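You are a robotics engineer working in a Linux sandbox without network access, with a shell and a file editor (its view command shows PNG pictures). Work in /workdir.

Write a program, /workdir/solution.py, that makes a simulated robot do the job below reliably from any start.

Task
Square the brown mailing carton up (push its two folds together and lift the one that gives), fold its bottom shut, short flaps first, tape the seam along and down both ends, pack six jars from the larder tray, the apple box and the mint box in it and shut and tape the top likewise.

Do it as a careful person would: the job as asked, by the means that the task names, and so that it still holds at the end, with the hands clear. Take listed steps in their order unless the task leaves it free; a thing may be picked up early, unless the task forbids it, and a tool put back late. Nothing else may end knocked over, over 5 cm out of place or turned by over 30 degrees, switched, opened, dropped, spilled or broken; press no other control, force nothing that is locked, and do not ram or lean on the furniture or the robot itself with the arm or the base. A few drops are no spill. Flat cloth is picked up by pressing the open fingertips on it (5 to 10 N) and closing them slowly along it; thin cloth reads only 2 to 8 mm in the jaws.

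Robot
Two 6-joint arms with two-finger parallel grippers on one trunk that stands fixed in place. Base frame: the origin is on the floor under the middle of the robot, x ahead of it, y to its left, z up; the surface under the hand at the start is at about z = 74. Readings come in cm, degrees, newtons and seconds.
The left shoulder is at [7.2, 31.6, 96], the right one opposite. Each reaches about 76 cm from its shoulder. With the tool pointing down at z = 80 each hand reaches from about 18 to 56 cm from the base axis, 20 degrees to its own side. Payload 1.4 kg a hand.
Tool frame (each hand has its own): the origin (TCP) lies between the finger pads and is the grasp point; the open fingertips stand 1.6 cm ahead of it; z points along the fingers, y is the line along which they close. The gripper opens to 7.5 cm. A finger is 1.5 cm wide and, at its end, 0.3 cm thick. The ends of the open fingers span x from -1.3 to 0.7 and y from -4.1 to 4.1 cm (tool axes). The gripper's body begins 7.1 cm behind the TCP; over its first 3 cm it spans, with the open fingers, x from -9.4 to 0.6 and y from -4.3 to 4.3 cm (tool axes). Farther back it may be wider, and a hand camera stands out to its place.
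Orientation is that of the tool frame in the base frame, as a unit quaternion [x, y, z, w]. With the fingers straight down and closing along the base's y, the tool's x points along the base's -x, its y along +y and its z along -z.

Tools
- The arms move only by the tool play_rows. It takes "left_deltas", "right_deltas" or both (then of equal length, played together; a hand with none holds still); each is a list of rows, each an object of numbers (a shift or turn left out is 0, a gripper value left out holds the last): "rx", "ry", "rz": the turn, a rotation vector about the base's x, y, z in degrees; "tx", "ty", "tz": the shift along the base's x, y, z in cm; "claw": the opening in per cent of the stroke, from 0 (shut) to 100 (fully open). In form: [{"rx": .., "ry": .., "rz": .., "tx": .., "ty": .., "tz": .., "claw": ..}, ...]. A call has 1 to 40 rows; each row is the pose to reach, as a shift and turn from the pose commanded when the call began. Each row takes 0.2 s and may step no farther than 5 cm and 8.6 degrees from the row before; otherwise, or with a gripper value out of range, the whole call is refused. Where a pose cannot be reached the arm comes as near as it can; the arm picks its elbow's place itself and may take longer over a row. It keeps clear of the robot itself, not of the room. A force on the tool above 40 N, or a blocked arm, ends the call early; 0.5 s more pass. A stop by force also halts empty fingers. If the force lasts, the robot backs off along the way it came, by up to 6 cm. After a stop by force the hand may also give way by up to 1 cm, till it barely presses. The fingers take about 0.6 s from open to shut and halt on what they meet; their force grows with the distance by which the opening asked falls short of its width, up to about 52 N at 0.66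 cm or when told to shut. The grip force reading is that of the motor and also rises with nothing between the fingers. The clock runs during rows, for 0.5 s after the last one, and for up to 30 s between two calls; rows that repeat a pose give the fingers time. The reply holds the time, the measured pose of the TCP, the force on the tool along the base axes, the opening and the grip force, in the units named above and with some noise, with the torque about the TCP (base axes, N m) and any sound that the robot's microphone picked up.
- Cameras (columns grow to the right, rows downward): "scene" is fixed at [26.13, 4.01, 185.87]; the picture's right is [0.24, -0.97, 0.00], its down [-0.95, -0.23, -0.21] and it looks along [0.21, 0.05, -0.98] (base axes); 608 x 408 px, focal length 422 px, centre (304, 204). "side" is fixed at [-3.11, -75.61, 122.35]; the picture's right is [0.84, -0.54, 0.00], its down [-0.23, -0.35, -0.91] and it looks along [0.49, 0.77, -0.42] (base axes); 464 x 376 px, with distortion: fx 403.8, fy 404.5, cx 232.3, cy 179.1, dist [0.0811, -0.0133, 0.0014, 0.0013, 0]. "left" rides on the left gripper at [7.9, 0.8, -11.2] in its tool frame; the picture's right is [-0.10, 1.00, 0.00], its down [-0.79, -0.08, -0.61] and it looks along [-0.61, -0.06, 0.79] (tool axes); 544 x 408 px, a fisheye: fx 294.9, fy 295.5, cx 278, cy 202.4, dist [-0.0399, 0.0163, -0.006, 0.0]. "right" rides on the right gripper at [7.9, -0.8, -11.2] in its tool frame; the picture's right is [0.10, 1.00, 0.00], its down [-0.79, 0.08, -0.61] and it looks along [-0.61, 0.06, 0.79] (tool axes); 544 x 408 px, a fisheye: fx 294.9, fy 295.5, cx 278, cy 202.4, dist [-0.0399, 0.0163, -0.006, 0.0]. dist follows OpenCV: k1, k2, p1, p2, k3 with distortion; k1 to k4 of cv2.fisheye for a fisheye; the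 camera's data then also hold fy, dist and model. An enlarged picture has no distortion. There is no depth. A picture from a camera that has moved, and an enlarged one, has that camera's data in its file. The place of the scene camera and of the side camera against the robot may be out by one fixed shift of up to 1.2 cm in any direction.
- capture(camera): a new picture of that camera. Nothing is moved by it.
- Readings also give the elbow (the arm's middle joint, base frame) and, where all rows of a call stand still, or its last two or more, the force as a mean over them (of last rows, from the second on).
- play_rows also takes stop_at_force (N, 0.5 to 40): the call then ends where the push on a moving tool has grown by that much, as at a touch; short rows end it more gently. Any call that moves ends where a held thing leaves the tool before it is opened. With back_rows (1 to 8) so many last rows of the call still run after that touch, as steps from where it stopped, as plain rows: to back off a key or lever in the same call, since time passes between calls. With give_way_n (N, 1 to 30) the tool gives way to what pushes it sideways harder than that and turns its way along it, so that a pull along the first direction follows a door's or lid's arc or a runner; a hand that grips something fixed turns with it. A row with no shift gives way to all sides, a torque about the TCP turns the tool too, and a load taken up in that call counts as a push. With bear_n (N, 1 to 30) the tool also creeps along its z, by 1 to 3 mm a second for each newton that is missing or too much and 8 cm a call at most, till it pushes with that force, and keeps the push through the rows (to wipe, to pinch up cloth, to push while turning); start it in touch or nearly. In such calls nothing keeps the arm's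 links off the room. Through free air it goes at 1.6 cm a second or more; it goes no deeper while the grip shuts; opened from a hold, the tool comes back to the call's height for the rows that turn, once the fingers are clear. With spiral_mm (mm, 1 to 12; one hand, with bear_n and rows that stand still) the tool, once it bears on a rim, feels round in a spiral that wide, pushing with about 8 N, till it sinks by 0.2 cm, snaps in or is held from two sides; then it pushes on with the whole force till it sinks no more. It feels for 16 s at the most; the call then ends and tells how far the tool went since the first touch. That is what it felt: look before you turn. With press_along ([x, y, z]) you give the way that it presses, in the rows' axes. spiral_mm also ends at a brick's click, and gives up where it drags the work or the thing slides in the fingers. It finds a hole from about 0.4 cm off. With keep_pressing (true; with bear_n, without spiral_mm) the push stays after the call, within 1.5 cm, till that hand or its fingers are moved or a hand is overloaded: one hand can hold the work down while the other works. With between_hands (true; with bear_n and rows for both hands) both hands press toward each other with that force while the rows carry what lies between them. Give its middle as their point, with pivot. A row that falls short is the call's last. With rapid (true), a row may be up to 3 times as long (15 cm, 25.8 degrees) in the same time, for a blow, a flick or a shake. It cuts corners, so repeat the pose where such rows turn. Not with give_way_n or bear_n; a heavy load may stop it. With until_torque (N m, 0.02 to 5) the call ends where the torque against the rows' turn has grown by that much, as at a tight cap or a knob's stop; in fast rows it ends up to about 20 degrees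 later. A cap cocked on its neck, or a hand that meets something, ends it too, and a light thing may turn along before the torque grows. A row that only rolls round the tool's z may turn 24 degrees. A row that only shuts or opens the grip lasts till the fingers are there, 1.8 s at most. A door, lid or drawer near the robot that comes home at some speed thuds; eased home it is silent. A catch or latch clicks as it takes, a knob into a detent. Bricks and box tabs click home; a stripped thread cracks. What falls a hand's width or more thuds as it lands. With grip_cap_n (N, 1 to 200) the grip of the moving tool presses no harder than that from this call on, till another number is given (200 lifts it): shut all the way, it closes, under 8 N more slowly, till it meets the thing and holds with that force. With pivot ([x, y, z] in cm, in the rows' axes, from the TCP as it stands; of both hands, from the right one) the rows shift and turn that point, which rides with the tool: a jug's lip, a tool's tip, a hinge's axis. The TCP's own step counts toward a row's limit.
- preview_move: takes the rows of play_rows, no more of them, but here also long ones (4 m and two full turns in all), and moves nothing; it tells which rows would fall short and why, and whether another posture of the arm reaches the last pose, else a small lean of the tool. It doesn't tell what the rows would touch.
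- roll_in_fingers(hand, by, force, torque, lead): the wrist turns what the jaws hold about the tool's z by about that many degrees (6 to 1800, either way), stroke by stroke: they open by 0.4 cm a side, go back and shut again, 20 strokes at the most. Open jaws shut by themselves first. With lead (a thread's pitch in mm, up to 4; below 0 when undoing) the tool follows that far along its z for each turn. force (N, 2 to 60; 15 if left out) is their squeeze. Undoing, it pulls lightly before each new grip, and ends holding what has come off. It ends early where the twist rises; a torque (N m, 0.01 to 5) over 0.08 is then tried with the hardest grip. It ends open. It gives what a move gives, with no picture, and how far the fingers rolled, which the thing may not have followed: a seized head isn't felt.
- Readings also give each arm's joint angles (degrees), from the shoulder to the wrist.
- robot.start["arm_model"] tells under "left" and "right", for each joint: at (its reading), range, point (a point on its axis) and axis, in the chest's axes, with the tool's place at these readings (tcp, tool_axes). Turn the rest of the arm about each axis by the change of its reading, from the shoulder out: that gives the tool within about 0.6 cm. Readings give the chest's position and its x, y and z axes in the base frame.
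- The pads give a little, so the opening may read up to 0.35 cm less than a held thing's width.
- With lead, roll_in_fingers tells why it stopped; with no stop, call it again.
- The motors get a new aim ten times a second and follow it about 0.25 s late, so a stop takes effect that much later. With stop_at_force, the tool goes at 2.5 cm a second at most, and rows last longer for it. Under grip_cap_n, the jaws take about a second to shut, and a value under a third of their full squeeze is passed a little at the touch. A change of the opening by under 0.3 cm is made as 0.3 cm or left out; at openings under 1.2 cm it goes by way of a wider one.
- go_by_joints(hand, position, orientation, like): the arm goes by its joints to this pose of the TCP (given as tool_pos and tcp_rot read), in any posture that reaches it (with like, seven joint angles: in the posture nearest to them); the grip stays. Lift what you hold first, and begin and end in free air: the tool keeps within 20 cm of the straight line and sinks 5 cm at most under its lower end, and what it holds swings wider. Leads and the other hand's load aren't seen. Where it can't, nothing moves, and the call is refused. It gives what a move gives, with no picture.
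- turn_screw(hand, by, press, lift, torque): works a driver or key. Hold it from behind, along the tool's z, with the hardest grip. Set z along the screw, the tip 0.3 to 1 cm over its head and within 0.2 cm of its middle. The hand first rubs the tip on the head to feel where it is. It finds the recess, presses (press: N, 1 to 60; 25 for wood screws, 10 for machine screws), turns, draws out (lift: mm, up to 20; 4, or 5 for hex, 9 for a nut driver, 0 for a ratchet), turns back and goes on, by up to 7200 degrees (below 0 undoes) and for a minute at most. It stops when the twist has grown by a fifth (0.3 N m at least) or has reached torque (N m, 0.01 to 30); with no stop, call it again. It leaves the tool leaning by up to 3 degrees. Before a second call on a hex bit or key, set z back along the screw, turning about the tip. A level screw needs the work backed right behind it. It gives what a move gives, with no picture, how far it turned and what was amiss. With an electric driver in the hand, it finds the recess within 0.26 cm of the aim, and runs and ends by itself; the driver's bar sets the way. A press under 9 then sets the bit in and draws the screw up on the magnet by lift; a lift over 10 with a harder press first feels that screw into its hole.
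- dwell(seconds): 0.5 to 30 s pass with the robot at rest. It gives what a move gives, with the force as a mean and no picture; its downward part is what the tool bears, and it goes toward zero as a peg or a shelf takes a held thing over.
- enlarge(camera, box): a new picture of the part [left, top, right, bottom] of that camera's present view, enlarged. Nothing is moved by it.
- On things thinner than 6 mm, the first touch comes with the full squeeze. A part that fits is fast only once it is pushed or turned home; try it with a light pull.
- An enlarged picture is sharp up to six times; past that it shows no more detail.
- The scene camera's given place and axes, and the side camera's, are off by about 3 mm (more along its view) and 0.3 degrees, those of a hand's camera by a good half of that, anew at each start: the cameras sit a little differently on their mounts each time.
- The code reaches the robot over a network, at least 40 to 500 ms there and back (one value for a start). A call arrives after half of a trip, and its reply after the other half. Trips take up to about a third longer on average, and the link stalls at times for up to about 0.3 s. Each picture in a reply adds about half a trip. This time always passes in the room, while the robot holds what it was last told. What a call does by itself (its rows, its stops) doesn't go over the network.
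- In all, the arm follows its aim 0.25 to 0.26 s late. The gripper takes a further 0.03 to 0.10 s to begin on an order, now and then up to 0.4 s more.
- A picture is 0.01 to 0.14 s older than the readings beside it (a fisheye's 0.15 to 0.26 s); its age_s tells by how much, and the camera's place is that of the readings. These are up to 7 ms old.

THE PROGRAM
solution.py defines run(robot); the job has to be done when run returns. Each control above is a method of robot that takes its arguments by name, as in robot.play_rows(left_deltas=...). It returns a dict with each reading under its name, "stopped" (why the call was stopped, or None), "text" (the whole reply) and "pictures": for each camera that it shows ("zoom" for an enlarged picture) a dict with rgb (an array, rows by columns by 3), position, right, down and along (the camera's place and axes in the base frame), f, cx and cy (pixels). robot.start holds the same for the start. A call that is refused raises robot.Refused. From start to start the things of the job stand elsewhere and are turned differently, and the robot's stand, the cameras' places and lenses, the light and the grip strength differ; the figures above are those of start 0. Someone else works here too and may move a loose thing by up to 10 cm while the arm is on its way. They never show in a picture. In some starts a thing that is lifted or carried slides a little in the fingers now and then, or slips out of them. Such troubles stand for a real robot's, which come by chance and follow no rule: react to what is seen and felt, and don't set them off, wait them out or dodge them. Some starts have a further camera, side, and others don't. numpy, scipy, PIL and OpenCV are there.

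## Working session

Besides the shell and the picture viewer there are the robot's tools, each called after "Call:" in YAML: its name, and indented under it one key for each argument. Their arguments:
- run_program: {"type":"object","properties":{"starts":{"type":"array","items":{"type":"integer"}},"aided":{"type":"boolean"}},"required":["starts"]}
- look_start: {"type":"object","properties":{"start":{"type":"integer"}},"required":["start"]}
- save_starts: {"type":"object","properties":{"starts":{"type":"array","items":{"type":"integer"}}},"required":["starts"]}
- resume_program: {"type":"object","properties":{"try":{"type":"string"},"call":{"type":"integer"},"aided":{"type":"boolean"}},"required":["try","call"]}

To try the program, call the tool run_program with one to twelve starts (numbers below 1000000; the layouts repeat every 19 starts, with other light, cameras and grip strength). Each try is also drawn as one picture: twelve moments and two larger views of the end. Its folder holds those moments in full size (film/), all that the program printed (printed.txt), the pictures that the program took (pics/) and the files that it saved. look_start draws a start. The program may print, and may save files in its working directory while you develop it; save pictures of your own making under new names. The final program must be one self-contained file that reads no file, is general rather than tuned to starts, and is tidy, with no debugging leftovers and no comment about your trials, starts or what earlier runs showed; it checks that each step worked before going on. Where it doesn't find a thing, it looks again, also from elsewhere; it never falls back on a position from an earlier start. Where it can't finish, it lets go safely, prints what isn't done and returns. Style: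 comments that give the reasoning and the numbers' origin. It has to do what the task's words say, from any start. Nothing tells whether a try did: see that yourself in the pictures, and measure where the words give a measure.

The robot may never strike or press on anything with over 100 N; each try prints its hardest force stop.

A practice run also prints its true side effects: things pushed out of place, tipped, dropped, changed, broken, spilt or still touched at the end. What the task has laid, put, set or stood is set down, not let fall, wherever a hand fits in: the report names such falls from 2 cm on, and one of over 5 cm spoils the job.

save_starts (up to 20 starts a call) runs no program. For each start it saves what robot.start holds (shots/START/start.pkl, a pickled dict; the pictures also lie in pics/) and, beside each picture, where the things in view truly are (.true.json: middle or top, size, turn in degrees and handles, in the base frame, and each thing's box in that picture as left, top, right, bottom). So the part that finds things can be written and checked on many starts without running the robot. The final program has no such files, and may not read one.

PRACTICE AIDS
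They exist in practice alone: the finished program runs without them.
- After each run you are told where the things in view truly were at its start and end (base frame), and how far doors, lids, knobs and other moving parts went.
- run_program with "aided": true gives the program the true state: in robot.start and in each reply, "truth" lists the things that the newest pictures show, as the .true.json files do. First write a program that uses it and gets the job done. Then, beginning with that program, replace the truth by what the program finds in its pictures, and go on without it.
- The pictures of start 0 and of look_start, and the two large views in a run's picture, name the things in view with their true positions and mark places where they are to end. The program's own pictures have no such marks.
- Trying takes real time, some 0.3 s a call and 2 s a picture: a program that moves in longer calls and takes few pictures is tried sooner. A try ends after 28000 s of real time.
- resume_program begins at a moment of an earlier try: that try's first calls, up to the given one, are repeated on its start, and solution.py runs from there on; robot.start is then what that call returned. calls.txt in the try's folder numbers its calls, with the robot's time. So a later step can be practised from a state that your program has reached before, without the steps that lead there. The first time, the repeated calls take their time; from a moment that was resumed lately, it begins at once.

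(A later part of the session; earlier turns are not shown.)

```bash
cd /workdir && wc -l src/*.py && cat build.sh
```

```text
   283 src/a_base.py
   269 src/b_robot.py
   116 src/c_see.py
   146 src/c_things.py
   115 src/d_calib.py
   266 src/dev.py
   236 src/e_world.py
   741 src/f_job.py
  2172 total
#!/bin/bash
# build.sh exp/file.py : dev build
cd /workdir; cat src/[a-z]_*.py src/dev.py $1 > solution.py; python3 -m py_compile solution.py
```

```bash
cd /workdir && cat src/a_base.py src/b_robot.py
```

```text
import collections
import functools
import itertools
import math
import re

import cv2
import numpy as np
from scipy import ndimage, optimize, spatial
from scipy.spatial.transform import Rotation

TABLE = 74.0
EX, EY, EZ = np.eye(3)
SIDES = ("left", "right")

# The carton, outside: long and short walls, their height, and the flaps (half a short wall).
LONG, WIDE, DEEP, FLAP, CARD = 22.0, 15.0, 9.6, 7.5, 0.35
FLAT_LONG, FLAT_WIDE = LONG + WIDE + 0.1, DEEP + 2 * FLAP + 0.2

STROKE = 7.5                      # the gripper's widest opening
TIP = np.array([-0.3, 0, 1.6])    # middle of the shut fingertips in the tool's frame


class Failed(Exception):
    """A step did not work and cannot be mended."""


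# ------------------------------------------------------------------ geometry

def vec(*a):
    return np.array(a, float)


def unit(v):
    v = np.asarray(v, float)
    return v / np.linalg.norm(v)


def rot(axis, deg):
    return cv2.Rodrigues(unit(axis) * math.radians(deg))[0]


def rotvec(R):
    """Rotation vector in degrees."""
    return np.degrees(Rotation.from_matrix(R).as_rotvec())


def from_rotvec(v):
    return cv2.Rodrigues(np.radians(v))[0]


def heading(v):
    return math.degrees(math.atan2(v[1], v[0]))


def level(deg):
    return vec(math.cos(math.radians(deg)), math.sin(math.radians(deg)), 0)


def wrap(a, period=360.0):
    return (a + period / 2) % period - period / 2


class Pose:
    """A rigid frame: origin p and axes R (columns)."""

    def __init__(self, p=(0, 0, 0), R=None):
        self.p = np.array(p, float)
        self.R = np.eye(3) if R is None else np.array(R, float)

    def __matmul__(self, other):
        return Pose(self.p + self.R @ other.p, self.R @ other.R)

    def __call__(self, *pts):
        pts = np.array(pts[0] if len(pts) == 1 else pts, float)
        return pts @ self.R.T + self.p

    def inv(self):
        return Pose(-self.R.T @ self.p, self.R.T)

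    def shifted(self, v):
        return Pose(self.p + v, self.R)

    def turned(self, axis, deg, about=None):
        about = self.p if about is None else about
        Q = rot(axis, deg)
        return Pose(about + Q @ (self.p - about), Q @ self.R)

    def toward(self, other, t):
        return Pose(self.p + t * (other.p - self.p), from_rotvec(t * rotvec(other.R @ self.R.T)) @ self.R)

    def gap(self, other):
        """Distance (cm) and angle (degrees) to another pose."""
        return np.linalg.norm(other.p - self.p), np.linalg.norm(rotvec(other.R @ self.R.T))


def tool_axes(z, x):
    """Tool axes with the fingers along z and the camera side as near to x as can be."""
    z = unit(z)
    x = unit(np.asarray(x, float) - z * np.dot(x, z))
    return np.column_stack([x, np.cross(z, x), z])


def down(yaw=0.0, lean=0.0, toward=None):
    """Fingers down, the camera behind them as seen along the heading yaw; lean tips them toward that or another heading."""
    return rot(level(90 + (yaw if toward is None else toward)), -lean) @ rot(EZ, yaw) @ np.diag([-1.0, 1.0, -1.0])


# ---------------------------------------------------------------- kinematics
# Link lengths as robot.start["arm_model"] gives them with the arm turned to its zero posture.
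SHOULDER_Z, SHOULDER_OUT, UPPER = 96.0, 2.0, 26.4
FORE, FORE_BEND = math.hypot(24.5, 6.0), math.degrees(math.atan2(6.0, 24.5))
WRIST, WRIST_TO_TCP = 7.4, vec(4.4, 0, 16.63)
# A straight elbow may snap over to its other side and stay there, so it is always kept bent by 8 degrees.
REACH = math.sqrt(UPPER ** 2 + FORE ** 2 + 2 * UPPER * FORE * math.cos(math.radians(8)))
LIMITS = np.array([[-148, 173], [-88, 118], [FORE_BEND + 6, 175], [-88, 88], [2, 178], [-118, 118]], float)


def hand_sign(side):
    return 1.0 if side == "left" else -1.0


def arm_frames(side, q):
    """Shoulder, elbow, wrist-pitch and wrist-centre points and the tool's pose at the joint angles q."""
    s = hand_sign(side)
    R = rot(EZ, -s * q[0])
    shoulder = vec(6, 30 * s, SHOULDER_Z) + R @ vec(SHOULDER_OUT, 0, 0)
    R = R @ rot(EY, q[1])
    elbow = shoulder + R @ vec(0, 0, UPPER)
    R = R @ rot(EY, q[2] - 90)
    pitch = elbow + R @ vec(24.5, 0, 6.0)
    R = R @ rot(EY, q[3])
    centre = pitch + R @ vec(WRIST, 0, 0)
    R = R @ rot(EZ, s * (q[4] - 90)) @ rot(EX, -s * q[5]) @ rot(EY, 90)
    return shoulder, elbow, pitch, centre, Pose(centre + R @ WRIST_TO_TCP, R)


def solve_arm(side, pose):
    """Joint angles for a tool pose and their least room (degrees) to a limit; the room is negative out of reach."""
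    s = hand_sign(side)
    w = pose.p - pose.R @ WRIST_TO_TCP - vec(6, 30 * s, SHOULDER_Z)
    yaw = heading(w)
    R = rot(EZ, -yaw) @ pose.R
    z = R[:, 2]
    tilt = math.degrees(math.atan2(-z[2], z[0]))
    if tilt < -120:
        tilt += 360
    swing = math.degrees(math.asin(np.clip(z[1], -1, 1)))
    x = (rot(EY, tilt) @ rot(EZ, swing)).T @ R[:, 0]
    roll = math.degrees(math.atan2(x[1], -x[2]))
    r = math.hypot(w[0], w[1]) - SHOULDER_OUT - WRIST * math.cos(math.radians(tilt))
    h = w[2] + WRIST * math.sin(math.radians(tilt))
    d = math.hypot(r, h)
    short = max(d - REACH, 0.0)
    d = min(max(d, 2.0), REACH)
    inner = math.degrees(math.acos((UPPER ** 2 + FORE ** 2 - d * d) / (2 * UPPER * FORE)))
    lift = math.degrees(math.atan2(r, h) - math.acos((UPPER ** 2 + d * d - FORE ** 2) / (2 * UPPER * d)))
    bend = 180 - inner + FORE_BEND
    q = vec(-s * yaw, lift, bend, tilt - lift - bend + 90, 90 + s * swing, -s * roll)
    # A nearly straight elbow is a limit too: 12 degrees from straight is counted as none to spare.
    room = min(np.min(q - LIMITS[:, 0]), np.min(LIMITS[:, 1] - q), 168 - inner - 10 * short)
    return q, room


def glide(side, a, b):
    """Poses along the straight line between two postures; unlike a straight line of the tool it meets no joint limit."""
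    qa, qb = solve_arm(side, a)[0], solve_arm(side, b)[0]
    distance, angle = a.gap(b)
    n = math.ceil(max(np.abs(qb - qa).max() / 7.5, distance / 3.8, angle / 7.5, 0.1))
    return [arm_frames(side, qa + k / n * (qb - qa))[-1] for k in range(1, n)] + [b]


def eased(side, pose, about=None, room=6):
    """The pose, with the fingers tipped away from the shoulder as far as it takes to reach it."""
    across = level(90 + heading(pose.p - vec(6, 30 * hand_sign(side), 0)))
    poses = [pose.turned(across, -lean, about) for lean in range(0, 61, 4)]
    return max(poses, key=lambda p: min(solve_arm(side, p)[1], room))


# -------------------------------------------------------------------- shapes

def chain(a, b, radius):
    """Balls (rows of x, y, z, radius) along a line."""
    n = 2 + int(np.linalg.norm(np.subtract(b, a)) / max(radius, 1.0))
    return np.column_stack([np.linspace(a, b, n), np.full(n, radius)])


@functools.lru_cache(64)
def hand_shape(gap):
    """The gripper as balls in the tool's frame, as measured in side views; gap is its opening."""
    parts = [chain((-4.4, 0, -10), (-4.4, 0, -15), 2.9), chain((-4.4, 0, -17), (-4.4, 0, -17), 4.2),
             chain((-1.6, 0, -13.1), (7, 0, -13.1), 0.9), chain((8.5, -1, -12.6), (8.5, 1, -12.6), 1.6)]
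    for s in (-1, 1):
        for z, back, thick in ((1.5, -0.5, 0.2), (0.7, -1.3, 0.35), (-0.3, -2.2, 0.5), (-1.5, -3.4, 0.8),
                               (-2.8, -4.9, 1.25), (-4.0, -6.4, 1.7)):
            y, r = s * (gap + thick) / 2, thick / 2
            parts.append(chain((0.6 - r, y, z), (back + r, y, z), r))
        parts.append(chain((-8.5, s * (gap / 2 + 1.15), -5.9), (-0.6, s * (gap / 2 + 1.15), -5.9), 1.15))
        parts += [chain((-8.5, s * y, -8.0), (-0.3, s * y, -8.0), 0.9) for y in (1.1, 3.4)]
    return np.vstack(parts)


def lattice(low, high, pitch=2.0):
    """Points that fill a box, as balls of no size."""
    axes = [np.linspace(a, b, 1 + math.ceil((b - a) / pitch)) for a, b in zip(low, high)]
    return np.array(list(itertools.product(*axes, [0.0])))


def placed(pose, balls):
    return np.column_stack([pose(balls[:, :3]), balls[:, 3]])


class Block:
    """A box-shaped obstacle."""

    def __init__(self, pose, size):
        self.pose, self.half = pose, np.array(size, float) / 2

    def distance(self, balls):
        d = np.abs(self.pose.inv()(balls[:, :3])) - self.half
        return np.min(np.linalg.norm(np.maximum(d, 0), axis=1) + np.minimum(d.max(1), 0) - balls[:, 3])


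class Balls:
    """An obstacle made of balls."""

    def __init__(self, balls):
        self.balls = balls

    def distance(self, balls):
        return np.min(spatial.distance.cdist(self.balls[:, :3], balls[:, :3]) - self.balls[:, 3:] - balls[:, 3])


# ------------------------------------------------------------------- cameras

class View:
    """One picture with the data of its camera."""

    def __init__(self, pic):
        self.rgb = np.asarray(pic["rgb"])
        self.pose = Pose(pic["position"], Rotation.from_matrix(
            np.column_stack([pic["right"], pic["down"], pic["along"]])).as_matrix())
        self.f = vec(pic["f"], pic.get("fy", pic["f"]))
        self.c = vec(pic["cx"], pic["cy"])
        self.model = pic.get("model")
        self.dist = np.array(pic.get("dist", np.zeros(5)), float)

    def _bend(self, n):
        r2 = np.sum(n * n, -1, keepdims=True)
        k = self.dist
        if self.model == "fisheye":
            r = np.sqrt(r2) + 1e-9
            t = np.arctan(r)
            return n / r * t * (1 + t * t * (k[0] + t * t * (k[1] + t * t * (k[2] + t * t * k[3]))))
        if self.model:
            x, y = n[..., :1], n[..., 1:]
            skew = np.concatenate([2 * k[2] * x * y + k[3] * (r2 + 2 * x * x),
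                                   k[2] * (r2 + 2 * y * y) + 2 * k[3] * x * y], -1)
            return n * (1 + r2 * (k[0] + r2 * (k[1] + r2 * k[4]))) + skew
        return n

    def pixel(self, pts):
        """Pixel (column, row; whole numbers at pixel middles) of base-frame points."""
        c = (np.asarray(pts, float) - self.pose.p) @ self.pose.R
        return self._bend(c[..., :2] / np.maximum(c[..., 2:], 1e-3)) * self.f + self.c - 0.5

    def ray(self, px):
        want = (np.asarray(px, float) + 0.5 - self.c) / self.f
        n = want
        if self.model == "fisheye":
            k, d = self.dist, np.linalg.norm(want, axis=-1, keepdims=True) + 1e-9
            t = d
            for _ in range(8):
                t = d / (1 + t * t * (k[0] + t * t * (k[1] + t * t * (k[2] + t * t * k[3]))))
            n = want / d * np.tan(np.minimum(t, 1.55))
        elif self.model:
            for _ in range(8):
                n = n + want - self._bend(n)
        return np.concatenate([n, np.ones_like(n[..., :1])], -1) @ self.pose.R.T

    def at_height(self, px, z):
        d = self.ray(px)
        return self.pose.p + d * ((z - self.pose.p[2]) / d[..., 2])[..., None]


# -------------------------------------------------------------------- motion

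class ArmModel:
    """Where a tool truly is at given joint readings.

    Its 14 numbers: six joint offsets, the shift and the tilt of the arm's foot, and the shift of the camera on its mount.
    """
    USUAL = np.r_[0, 0.4, np.zeros(8), -0.9, np.zeros(3)]
    SPREAD = np.r_[0.4, 0.4, 0.5, 2.5, 2.0, 2.5, 1.5, 1.5, 0.4, 0.3, 0.3, 0.18, 0.18, 0.18]
    SOFT = vec(0.19, 0.19, 0.22, 5.4, 5.6, 6.0)         # degrees that a motor lags its aim for each N m
    GIVE = vec(0.04, 0.025, 0.07, 0.34, 0.51, 0.5)      # degrees that a joint yields behind its motor for each N m
    WEIGHTS = (11.8, 9.8, 6.9, 8.8)                     # N: upper arm, forearm, wrist, hand

    def __init__(self, side, numbers=None):
        self.side = side
        self.numbers = self.USUAL.copy() if numbers is None else numbers
        foot, tilt = vec(6, 30 * hand_sign(side), 92), from_rotvec([*self.numbers[9:11], 0])
        self.foot = Pose(foot - tilt @ foot + self.numbers[6:9], tilt)
        self.mount = Pose(self.numbers[11:14])

    def torques(self, q, forces=()):
        """Joint torques (N m) of the arm's own weight, and of outside forces given as (point on the tool, force)."""
        shoulder, elbow, pitch, centre, tool = arm_frames(self.side, q)
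        s = hand_sign(self.side)
        across = level(90 - s * q[0])
        origins = np.array([vec(6, 30 * s, 0), shoulder, elbow, pitch, centre, centre])
        axes = np.array([-s * EZ, across, across, across, s * np.cross(unit(centre - pitch), across), -s * tool.R[:, 2]])

        def of(point, force):
            return np.sum(np.cross(point - origins, force) * axes, 1) / 100

        middles = [(shoulder + elbow) / 2, (elbow + pitch) / 2, (pitch + centre) / 2, centre + 7 * tool.R[:, 2]]
        own = sum(of(p, -w * EZ) * (np.arange(6) <= k + 1) for k, (p, w) in enumerate(zip(middles, self.WEIGHTS)))
        return own, sum((of(tool(p), f) for p, f in forces), np.zeros(6))

    def true_pose(self, q, read, lag=0.0):
        """The motors' lag behind their aim tells the outside torques, and so how far the joints yield to them."""
        bent = q + self.numbers[:6] + self.GIVE * (self.torques(q)[0] - lag / self.SOFT)
        return self.foot @ arm_frames(self.side, bent)[-1] @ arm_frames(self.side, q)[-1].inv() @ read

    def joints_for(self, pose, forces=()):
        """The motors' aim that brings the tool to a true pose against outside forces."""
        q = solve_arm(self.side, self.foot.inv() @ pose)[0]
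        own, outside = self.torques(q, forces)
        return q - self.numbers[:6] - self.GIVE * (own + outside) - self.SOFT * outside


class Arm:
    """One arm: aim and at are true poses, told and read are the same in the motors' terms.

    It bears a load (point on the tool, weight) and pushes with a force at its contact point.
    """

    def __init__(self, side, reply):
        self.side, self.model, self.told = side, ArmModel(side), None
        self.contact, self.push, self.adrift = TIP, np.zeros(3), False
        self.carry()
        self.take(reply)
        self.aim, self.claw = self.at, 100.0

    def carry(self, balls=np.zeros((0, 4)), point=np.zeros(3), weight=0.0):
        self.held, self.load = balls, (point, weight)

    def shape(self, pose=None, claw=None):
        """The arm, the hand and what it holds as balls."""
        pose = pose or self.aim
        gap = self.gap if len(self.held) else STROKE * (self.claw if claw is None else claw) / 100
        shoulder, elbow, pitch, centre, _ = arm_frames(self.side, solve_arm(self.side, pose)[0])
        return np.vstack([placed(pose, hand_shape(round(gap, 1))), placed(pose, self.held),
                          chain(shoulder, elbow, 3.6), chain(elbow, pitch, 3.4), chain(pitch, centre, 3.6)])

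    def take(self, reply):
        s = self.side
        self.q = np.delete(np.array(reply[s + "_joint angles"], float), 2)
        self.read = Pose(reply[s + "_tool_pos"], Rotation.from_quat(reply[s + "_tcp_rot"]).as_matrix())
        self.told = self.told or self.read
        self.lag = solve_arm(s, self.told)[0] - solve_arm(s, self.read)[0]
        self.at = self.model.true_pose(self.q, self.read, self.lag)
        self.force = np.array(reply[s + "_ft_force"], float)
        self.gap = float(reply[s + "_finger_gap"])
        self.grip = float(reply[s + "_finger_force"])

    def catch_up(self):
        """A stop leaves the motors' aim unknown by some millimetres; in free air they lag it only by the load."""
        self.lag = -self.model.SOFT * self.model.torques(self.q, [(self.load[0], -self.load[1] * EZ)])[1]
        self.told = arm_frames(self.side, solve_arm(self.side, self.read)[0] + self.lag)[-1]
        self.at, self.adrift = self.model.true_pose(self.q, self.read, self.lag), False

    def refit(self, model):
        """Takes up a new model; the arm stays where it is."""
        self.model = model
        self.aim = self.at = model.true_pose(self.q, self.read, self.lag)

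    def joints_for(self, pose, push):
        return self.model.joints_for(pose, [(self.load[0], -self.load[1] * EZ), (self.contact, -push)])

    def command(self, pose, push):
        return arm_frames(self.side, np.clip(self.joints_for(pose, push), LIMITS[:, 0] + 0.5, LIMITS[:, 1] - 0.5))[-1]

    def room(self, pose, push=np.zeros(3)):
        """Degrees to the nearest joint limit at this true pose."""
        q = self.joints_for(pose, push)
        return min(solve_arm(self.side, self.model.foot.inv() @ pose)[1], np.min(q - LIMITS[:, 0]), np.min(LIMITS[:, 1] - q))


class Rig:
    """The robot, driven by true poses in the scene camera's frame."""

    def __init__(self, robot):
        self.robot = robot
        self.arms = {s: Arm(s, robot.start) for s in SIDES}
        self.left, self.right = self.arms["left"], self.arms["right"]
        self.obstacles = {"bench": Block(Pose((50, 0, TABLE - 20)), (200, 300, 40)),
                          "stand": Block(Pose((0, 0, 80)), (32, 86, 8))}
        self.scene_drop, self.wood, self.heard = 0.0, {}, ""
        self.scene = View(robot.start["pictures"]["scene"])

    def call(self, name, **args):
        reply = getattr(self.robot, name)(**args)
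        if "left_tool_pos" in reply:
            for arm in self.arms.values():
                if reply["stopped"]:
                    arm.told, arm.adrift = None, True
                arm.take(reply)
        self.heard += " ".join(re.findall(r"heard:(.*)", reply.get("text", "")))
        return reply

    def play(self, tracks, slides=False, **options):
        """Plays equally long lists of (pose, claw, push), one a hand; tells why it stopped early, if it did.

        A flap that slides between the fingers is reported as a lost thing; with slides, the rows then go on.
        """
        sides = list(tracks)
        todo = list(zip(*tracks.values()))
        while todo:
            # Any stop takes the push off both hands, so the idle one is told its place again.
            for side, arm in self.arms.items():
                if side not in sides and arm.push.any() and arm.told is arm.read:
                    sides, todo = sides + [side], [e + ((arm.aim, arm.claw, arm.push),) for e in todo]
            last, rows = [self.arms[s].told for s in sides], []
            for i, entries in enumerate(todo):
                told = [self.arms[s].command(pose, push) for s, (pose, _, push) in zip(sides, entries)]
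                # Pushes and loads lengthen the motors' steps: split those that pass a row's limits.
                n = math.ceil(max(max(d / 4.9, a / 8.5, 0.01) for d, a in (p.gap(t) for p, t in zip(last, told))))
                if rows and len(rows) + n > 40:
                    break
                rows += [([p.toward(t, (k + 1) / n) for p, t in zip(last, told)], i) for k in range(n)]
                last = told
            args, done = dict(options), rows[-1][1]
            for k, side in enumerate(sides):
                arm = self.arms[side]
                deltas = [np.r_[t[k].p - arm.told.p, rotvec(t[k].R @ arm.told.R.T), todo[i][k][1]] for t, i in rows]
                args[side + "_deltas"] = [dict(zip(("tx", "ty", "tz", "rx", "ry", "rz", "claw"), map(float, d))) for d in deltas]
                arm.told, (arm.aim, arm.claw, arm.push) = last[k], todo[done][k]
            stopped = self.call("play_rows", **args)["stopped"]
            if stopped and slides and "left the tool" in stopped:
                row = re.search(r"row (\d+)", stopped)
                done = rows[min(int(row.group(1)), len(rows)) - 1][1] if row else 0
                todo = todo[done + 1:] or (todo[-1:] if len(todo) > 1 else [])
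            elif stopped:
                for side in tracks:
                    self.arms[side].aim, self.arms[side].push = self.arms[side].at, np.zeros(3)
                return stopped
            else:
                todo = todo[done + 1:]
        return None

    def move(self, left=None, right=None, claw=None, push=None, step=3.0, turn=7.0, rows=1, hold=0, **options):
        """Straight moves through a pose or a list of poses; two hands pass their n-th poses together.

        claw and push are one value or one for each side; a push grows over the first leg.
        """
        goals = {s: g if isinstance(g, list) else [g] for s, g in zip(SIDES, (left, right)) if g is not None}
        legs = max(len(g) for g in goals.values())
        claws, pushes = ({s: v.get(s) if isinstance(v, dict) else v for s in goals} for v in (claw, push))
        tracks = {s: [] for s in goals}
        last = {s: self.arms[s].aim for s in goals}
        for k in range(legs):
            nxt = {s: g[min(k, len(g) - 1)] for s, g in goals.items()}
            gaps = [last[s].gap(nxt[s]) for s in goals]
            n = max(rows, math.ceil(max(max(d / step, a / turn) for d, a in gaps)))
            for s in goals:
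                arm = self.arms[s]
                c = arm.claw if claws[s] is None else claws[s]
                f = arm.push if pushes[s] is None else pushes[s] * np.ones(3)
                tracks[s] += [(last[s].toward(nxt[s], t), c, f + (arm.push - f) * (1 - t) * (k == 0))
                              for t in np.arange(1, n + 1) / n]
            last = nxt
        for track in tracks.values():
            track += track[-1:] * hold
        return self.play(tracks, **options)

    def clearance(self, side, pose, claw=None, ignore=()):
        """How far an arm at this pose would be from the nearest thing, the other arm included."""
        balls = self.arms[side].shape(pose, claw)
        other = Balls(self.arms["right" if side == "left" else "left"].shape())
        return min(o.distance(balls) for name, o in [*self.obstacles.items(), ("arm", other)] if name not in ignore)

    def travel(self, side, goal, claw=None, margin=2.5):
        """Brings a hand to a pose through free air, rising or drawing back at either end as far as is needed."""
        arm = self.arms[side]
        start, claw = arm.aim, arm.claw if claw is None else claw
        wide = max(claw, arm.claw)
        ends = [(p, self.clearance(side, p, wide)) for p in (start, goal)]

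        def ways_out(p):
            raised = [eased(side, p.shifted(h * EZ)) for h in (4, 9, 15, 22)]
            return [p] + [r for r in raised + [p.shifted(-d * p.R[:, 2]) for d in (5, 10)] if solve_arm(side, r)[1] > 2]

        @functools.lru_cache(None)
        def spare(a, b):
            # Near its ends a path cannot keep more distance than the ends themselves do.
            return min(self.clearance(side, p, wide) + 0.2 - min(margin, *(c + 0.2 * p.gap(e)[0] for e, c in ends))
                       for p in glide(side, a, b))

        high = eased(side, Pose((30, 38 * hand_sign(side), 104), down(0, 20)))
        routes = [[start, *[p for p in vias if p not in (None, start, goal)], goal]
                  for vias in itertools.product(ways_out(start), (None, high), ways_out(goal))]
        routes.sort(key=lambda r: sum(a.gap(b)[0] for a, b in zip(r, r[1:])))
        route = next((r for r in routes if all(spare(a, b) >= 0 for a, b in zip(r, r[1:]))), None)
        if route is None:
            route = max(routes, key=lambda r: min(spare(a, b) for a, b in zip(r, r[1:])))
            if min(spare(a, b) for a, b in zip(route, route[1:])) < 0.5 - margin:
                raise Failed("the %s arm has no free way" % side)
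        path = [p for a, b in zip(route, route[1:]) for p in glide(side, a, b)]
        stopped = self.play({side: [(p, claw, np.zeros(3)) for p in path + path[-1:]]})
        if arm.adrift and not stopped:
            arm.catch_up()
        return stopped

    def feel(self, poses, way=-EZ, most=1.5):
        """Feels for a surface that the hands should meet at these poses; tells how much sooner each one met it."""
        found = {}
        for depth in np.arange(0.2, most, 0.3):
            self.move(**{s: p.shifted(depth * way) for s, p in poses.items() if s not in found}, step=0.5)
            for side, pose in poses.items():
                arm = self.arms[side]
                if side not in found and -arm.force @ way > 6:    # friction alone reads up to 4 N
                    found[side] = (pose(arm.contact) - arm.at(arm.contact)) @ way
            if len(found) == len(poses):
                break
        return found

    def _placed(self, camera, picture):
        view = View(picture)
        view.wood = self.wood.get(camera)
        if camera in SIDES:
            arm = self.arms[camera]
            view.pose = arm.at @ arm.model.mount @ arm.read.inv() @ view.pose
        elif camera == "scene":
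            view.pose = view.pose.shifted(-self.scene_drop * EZ)
        return view

    def look(self, camera="scene"):
        return self._placed(camera, self.call("capture", camera=camera)["pictures"][camera])

    def zoom(self, camera, box):
        reply = self.call("enlarge", camera=camera, box=[int(round(b)) for b in box])
        return self._placed(camera, reply["pictures"]["zoom"])

    def close_up(self, point, half):
        """An enlarged scene picture that shows at least half cm round the point."""
        size = vec(*self.scene.rgb.shape[1::-1])
        reach = half * self.scene.f[0] / ((point - self.scene.pose.p) @ self.scene.pose.R[:, 2])
        reach = size * min(reach / size[1], 0.5)
        middle = np.clip(self.scene.pixel(point), reach, size - reach)
        return self.zoom("scene", [*(middle - reach), *(middle + reach)])
```

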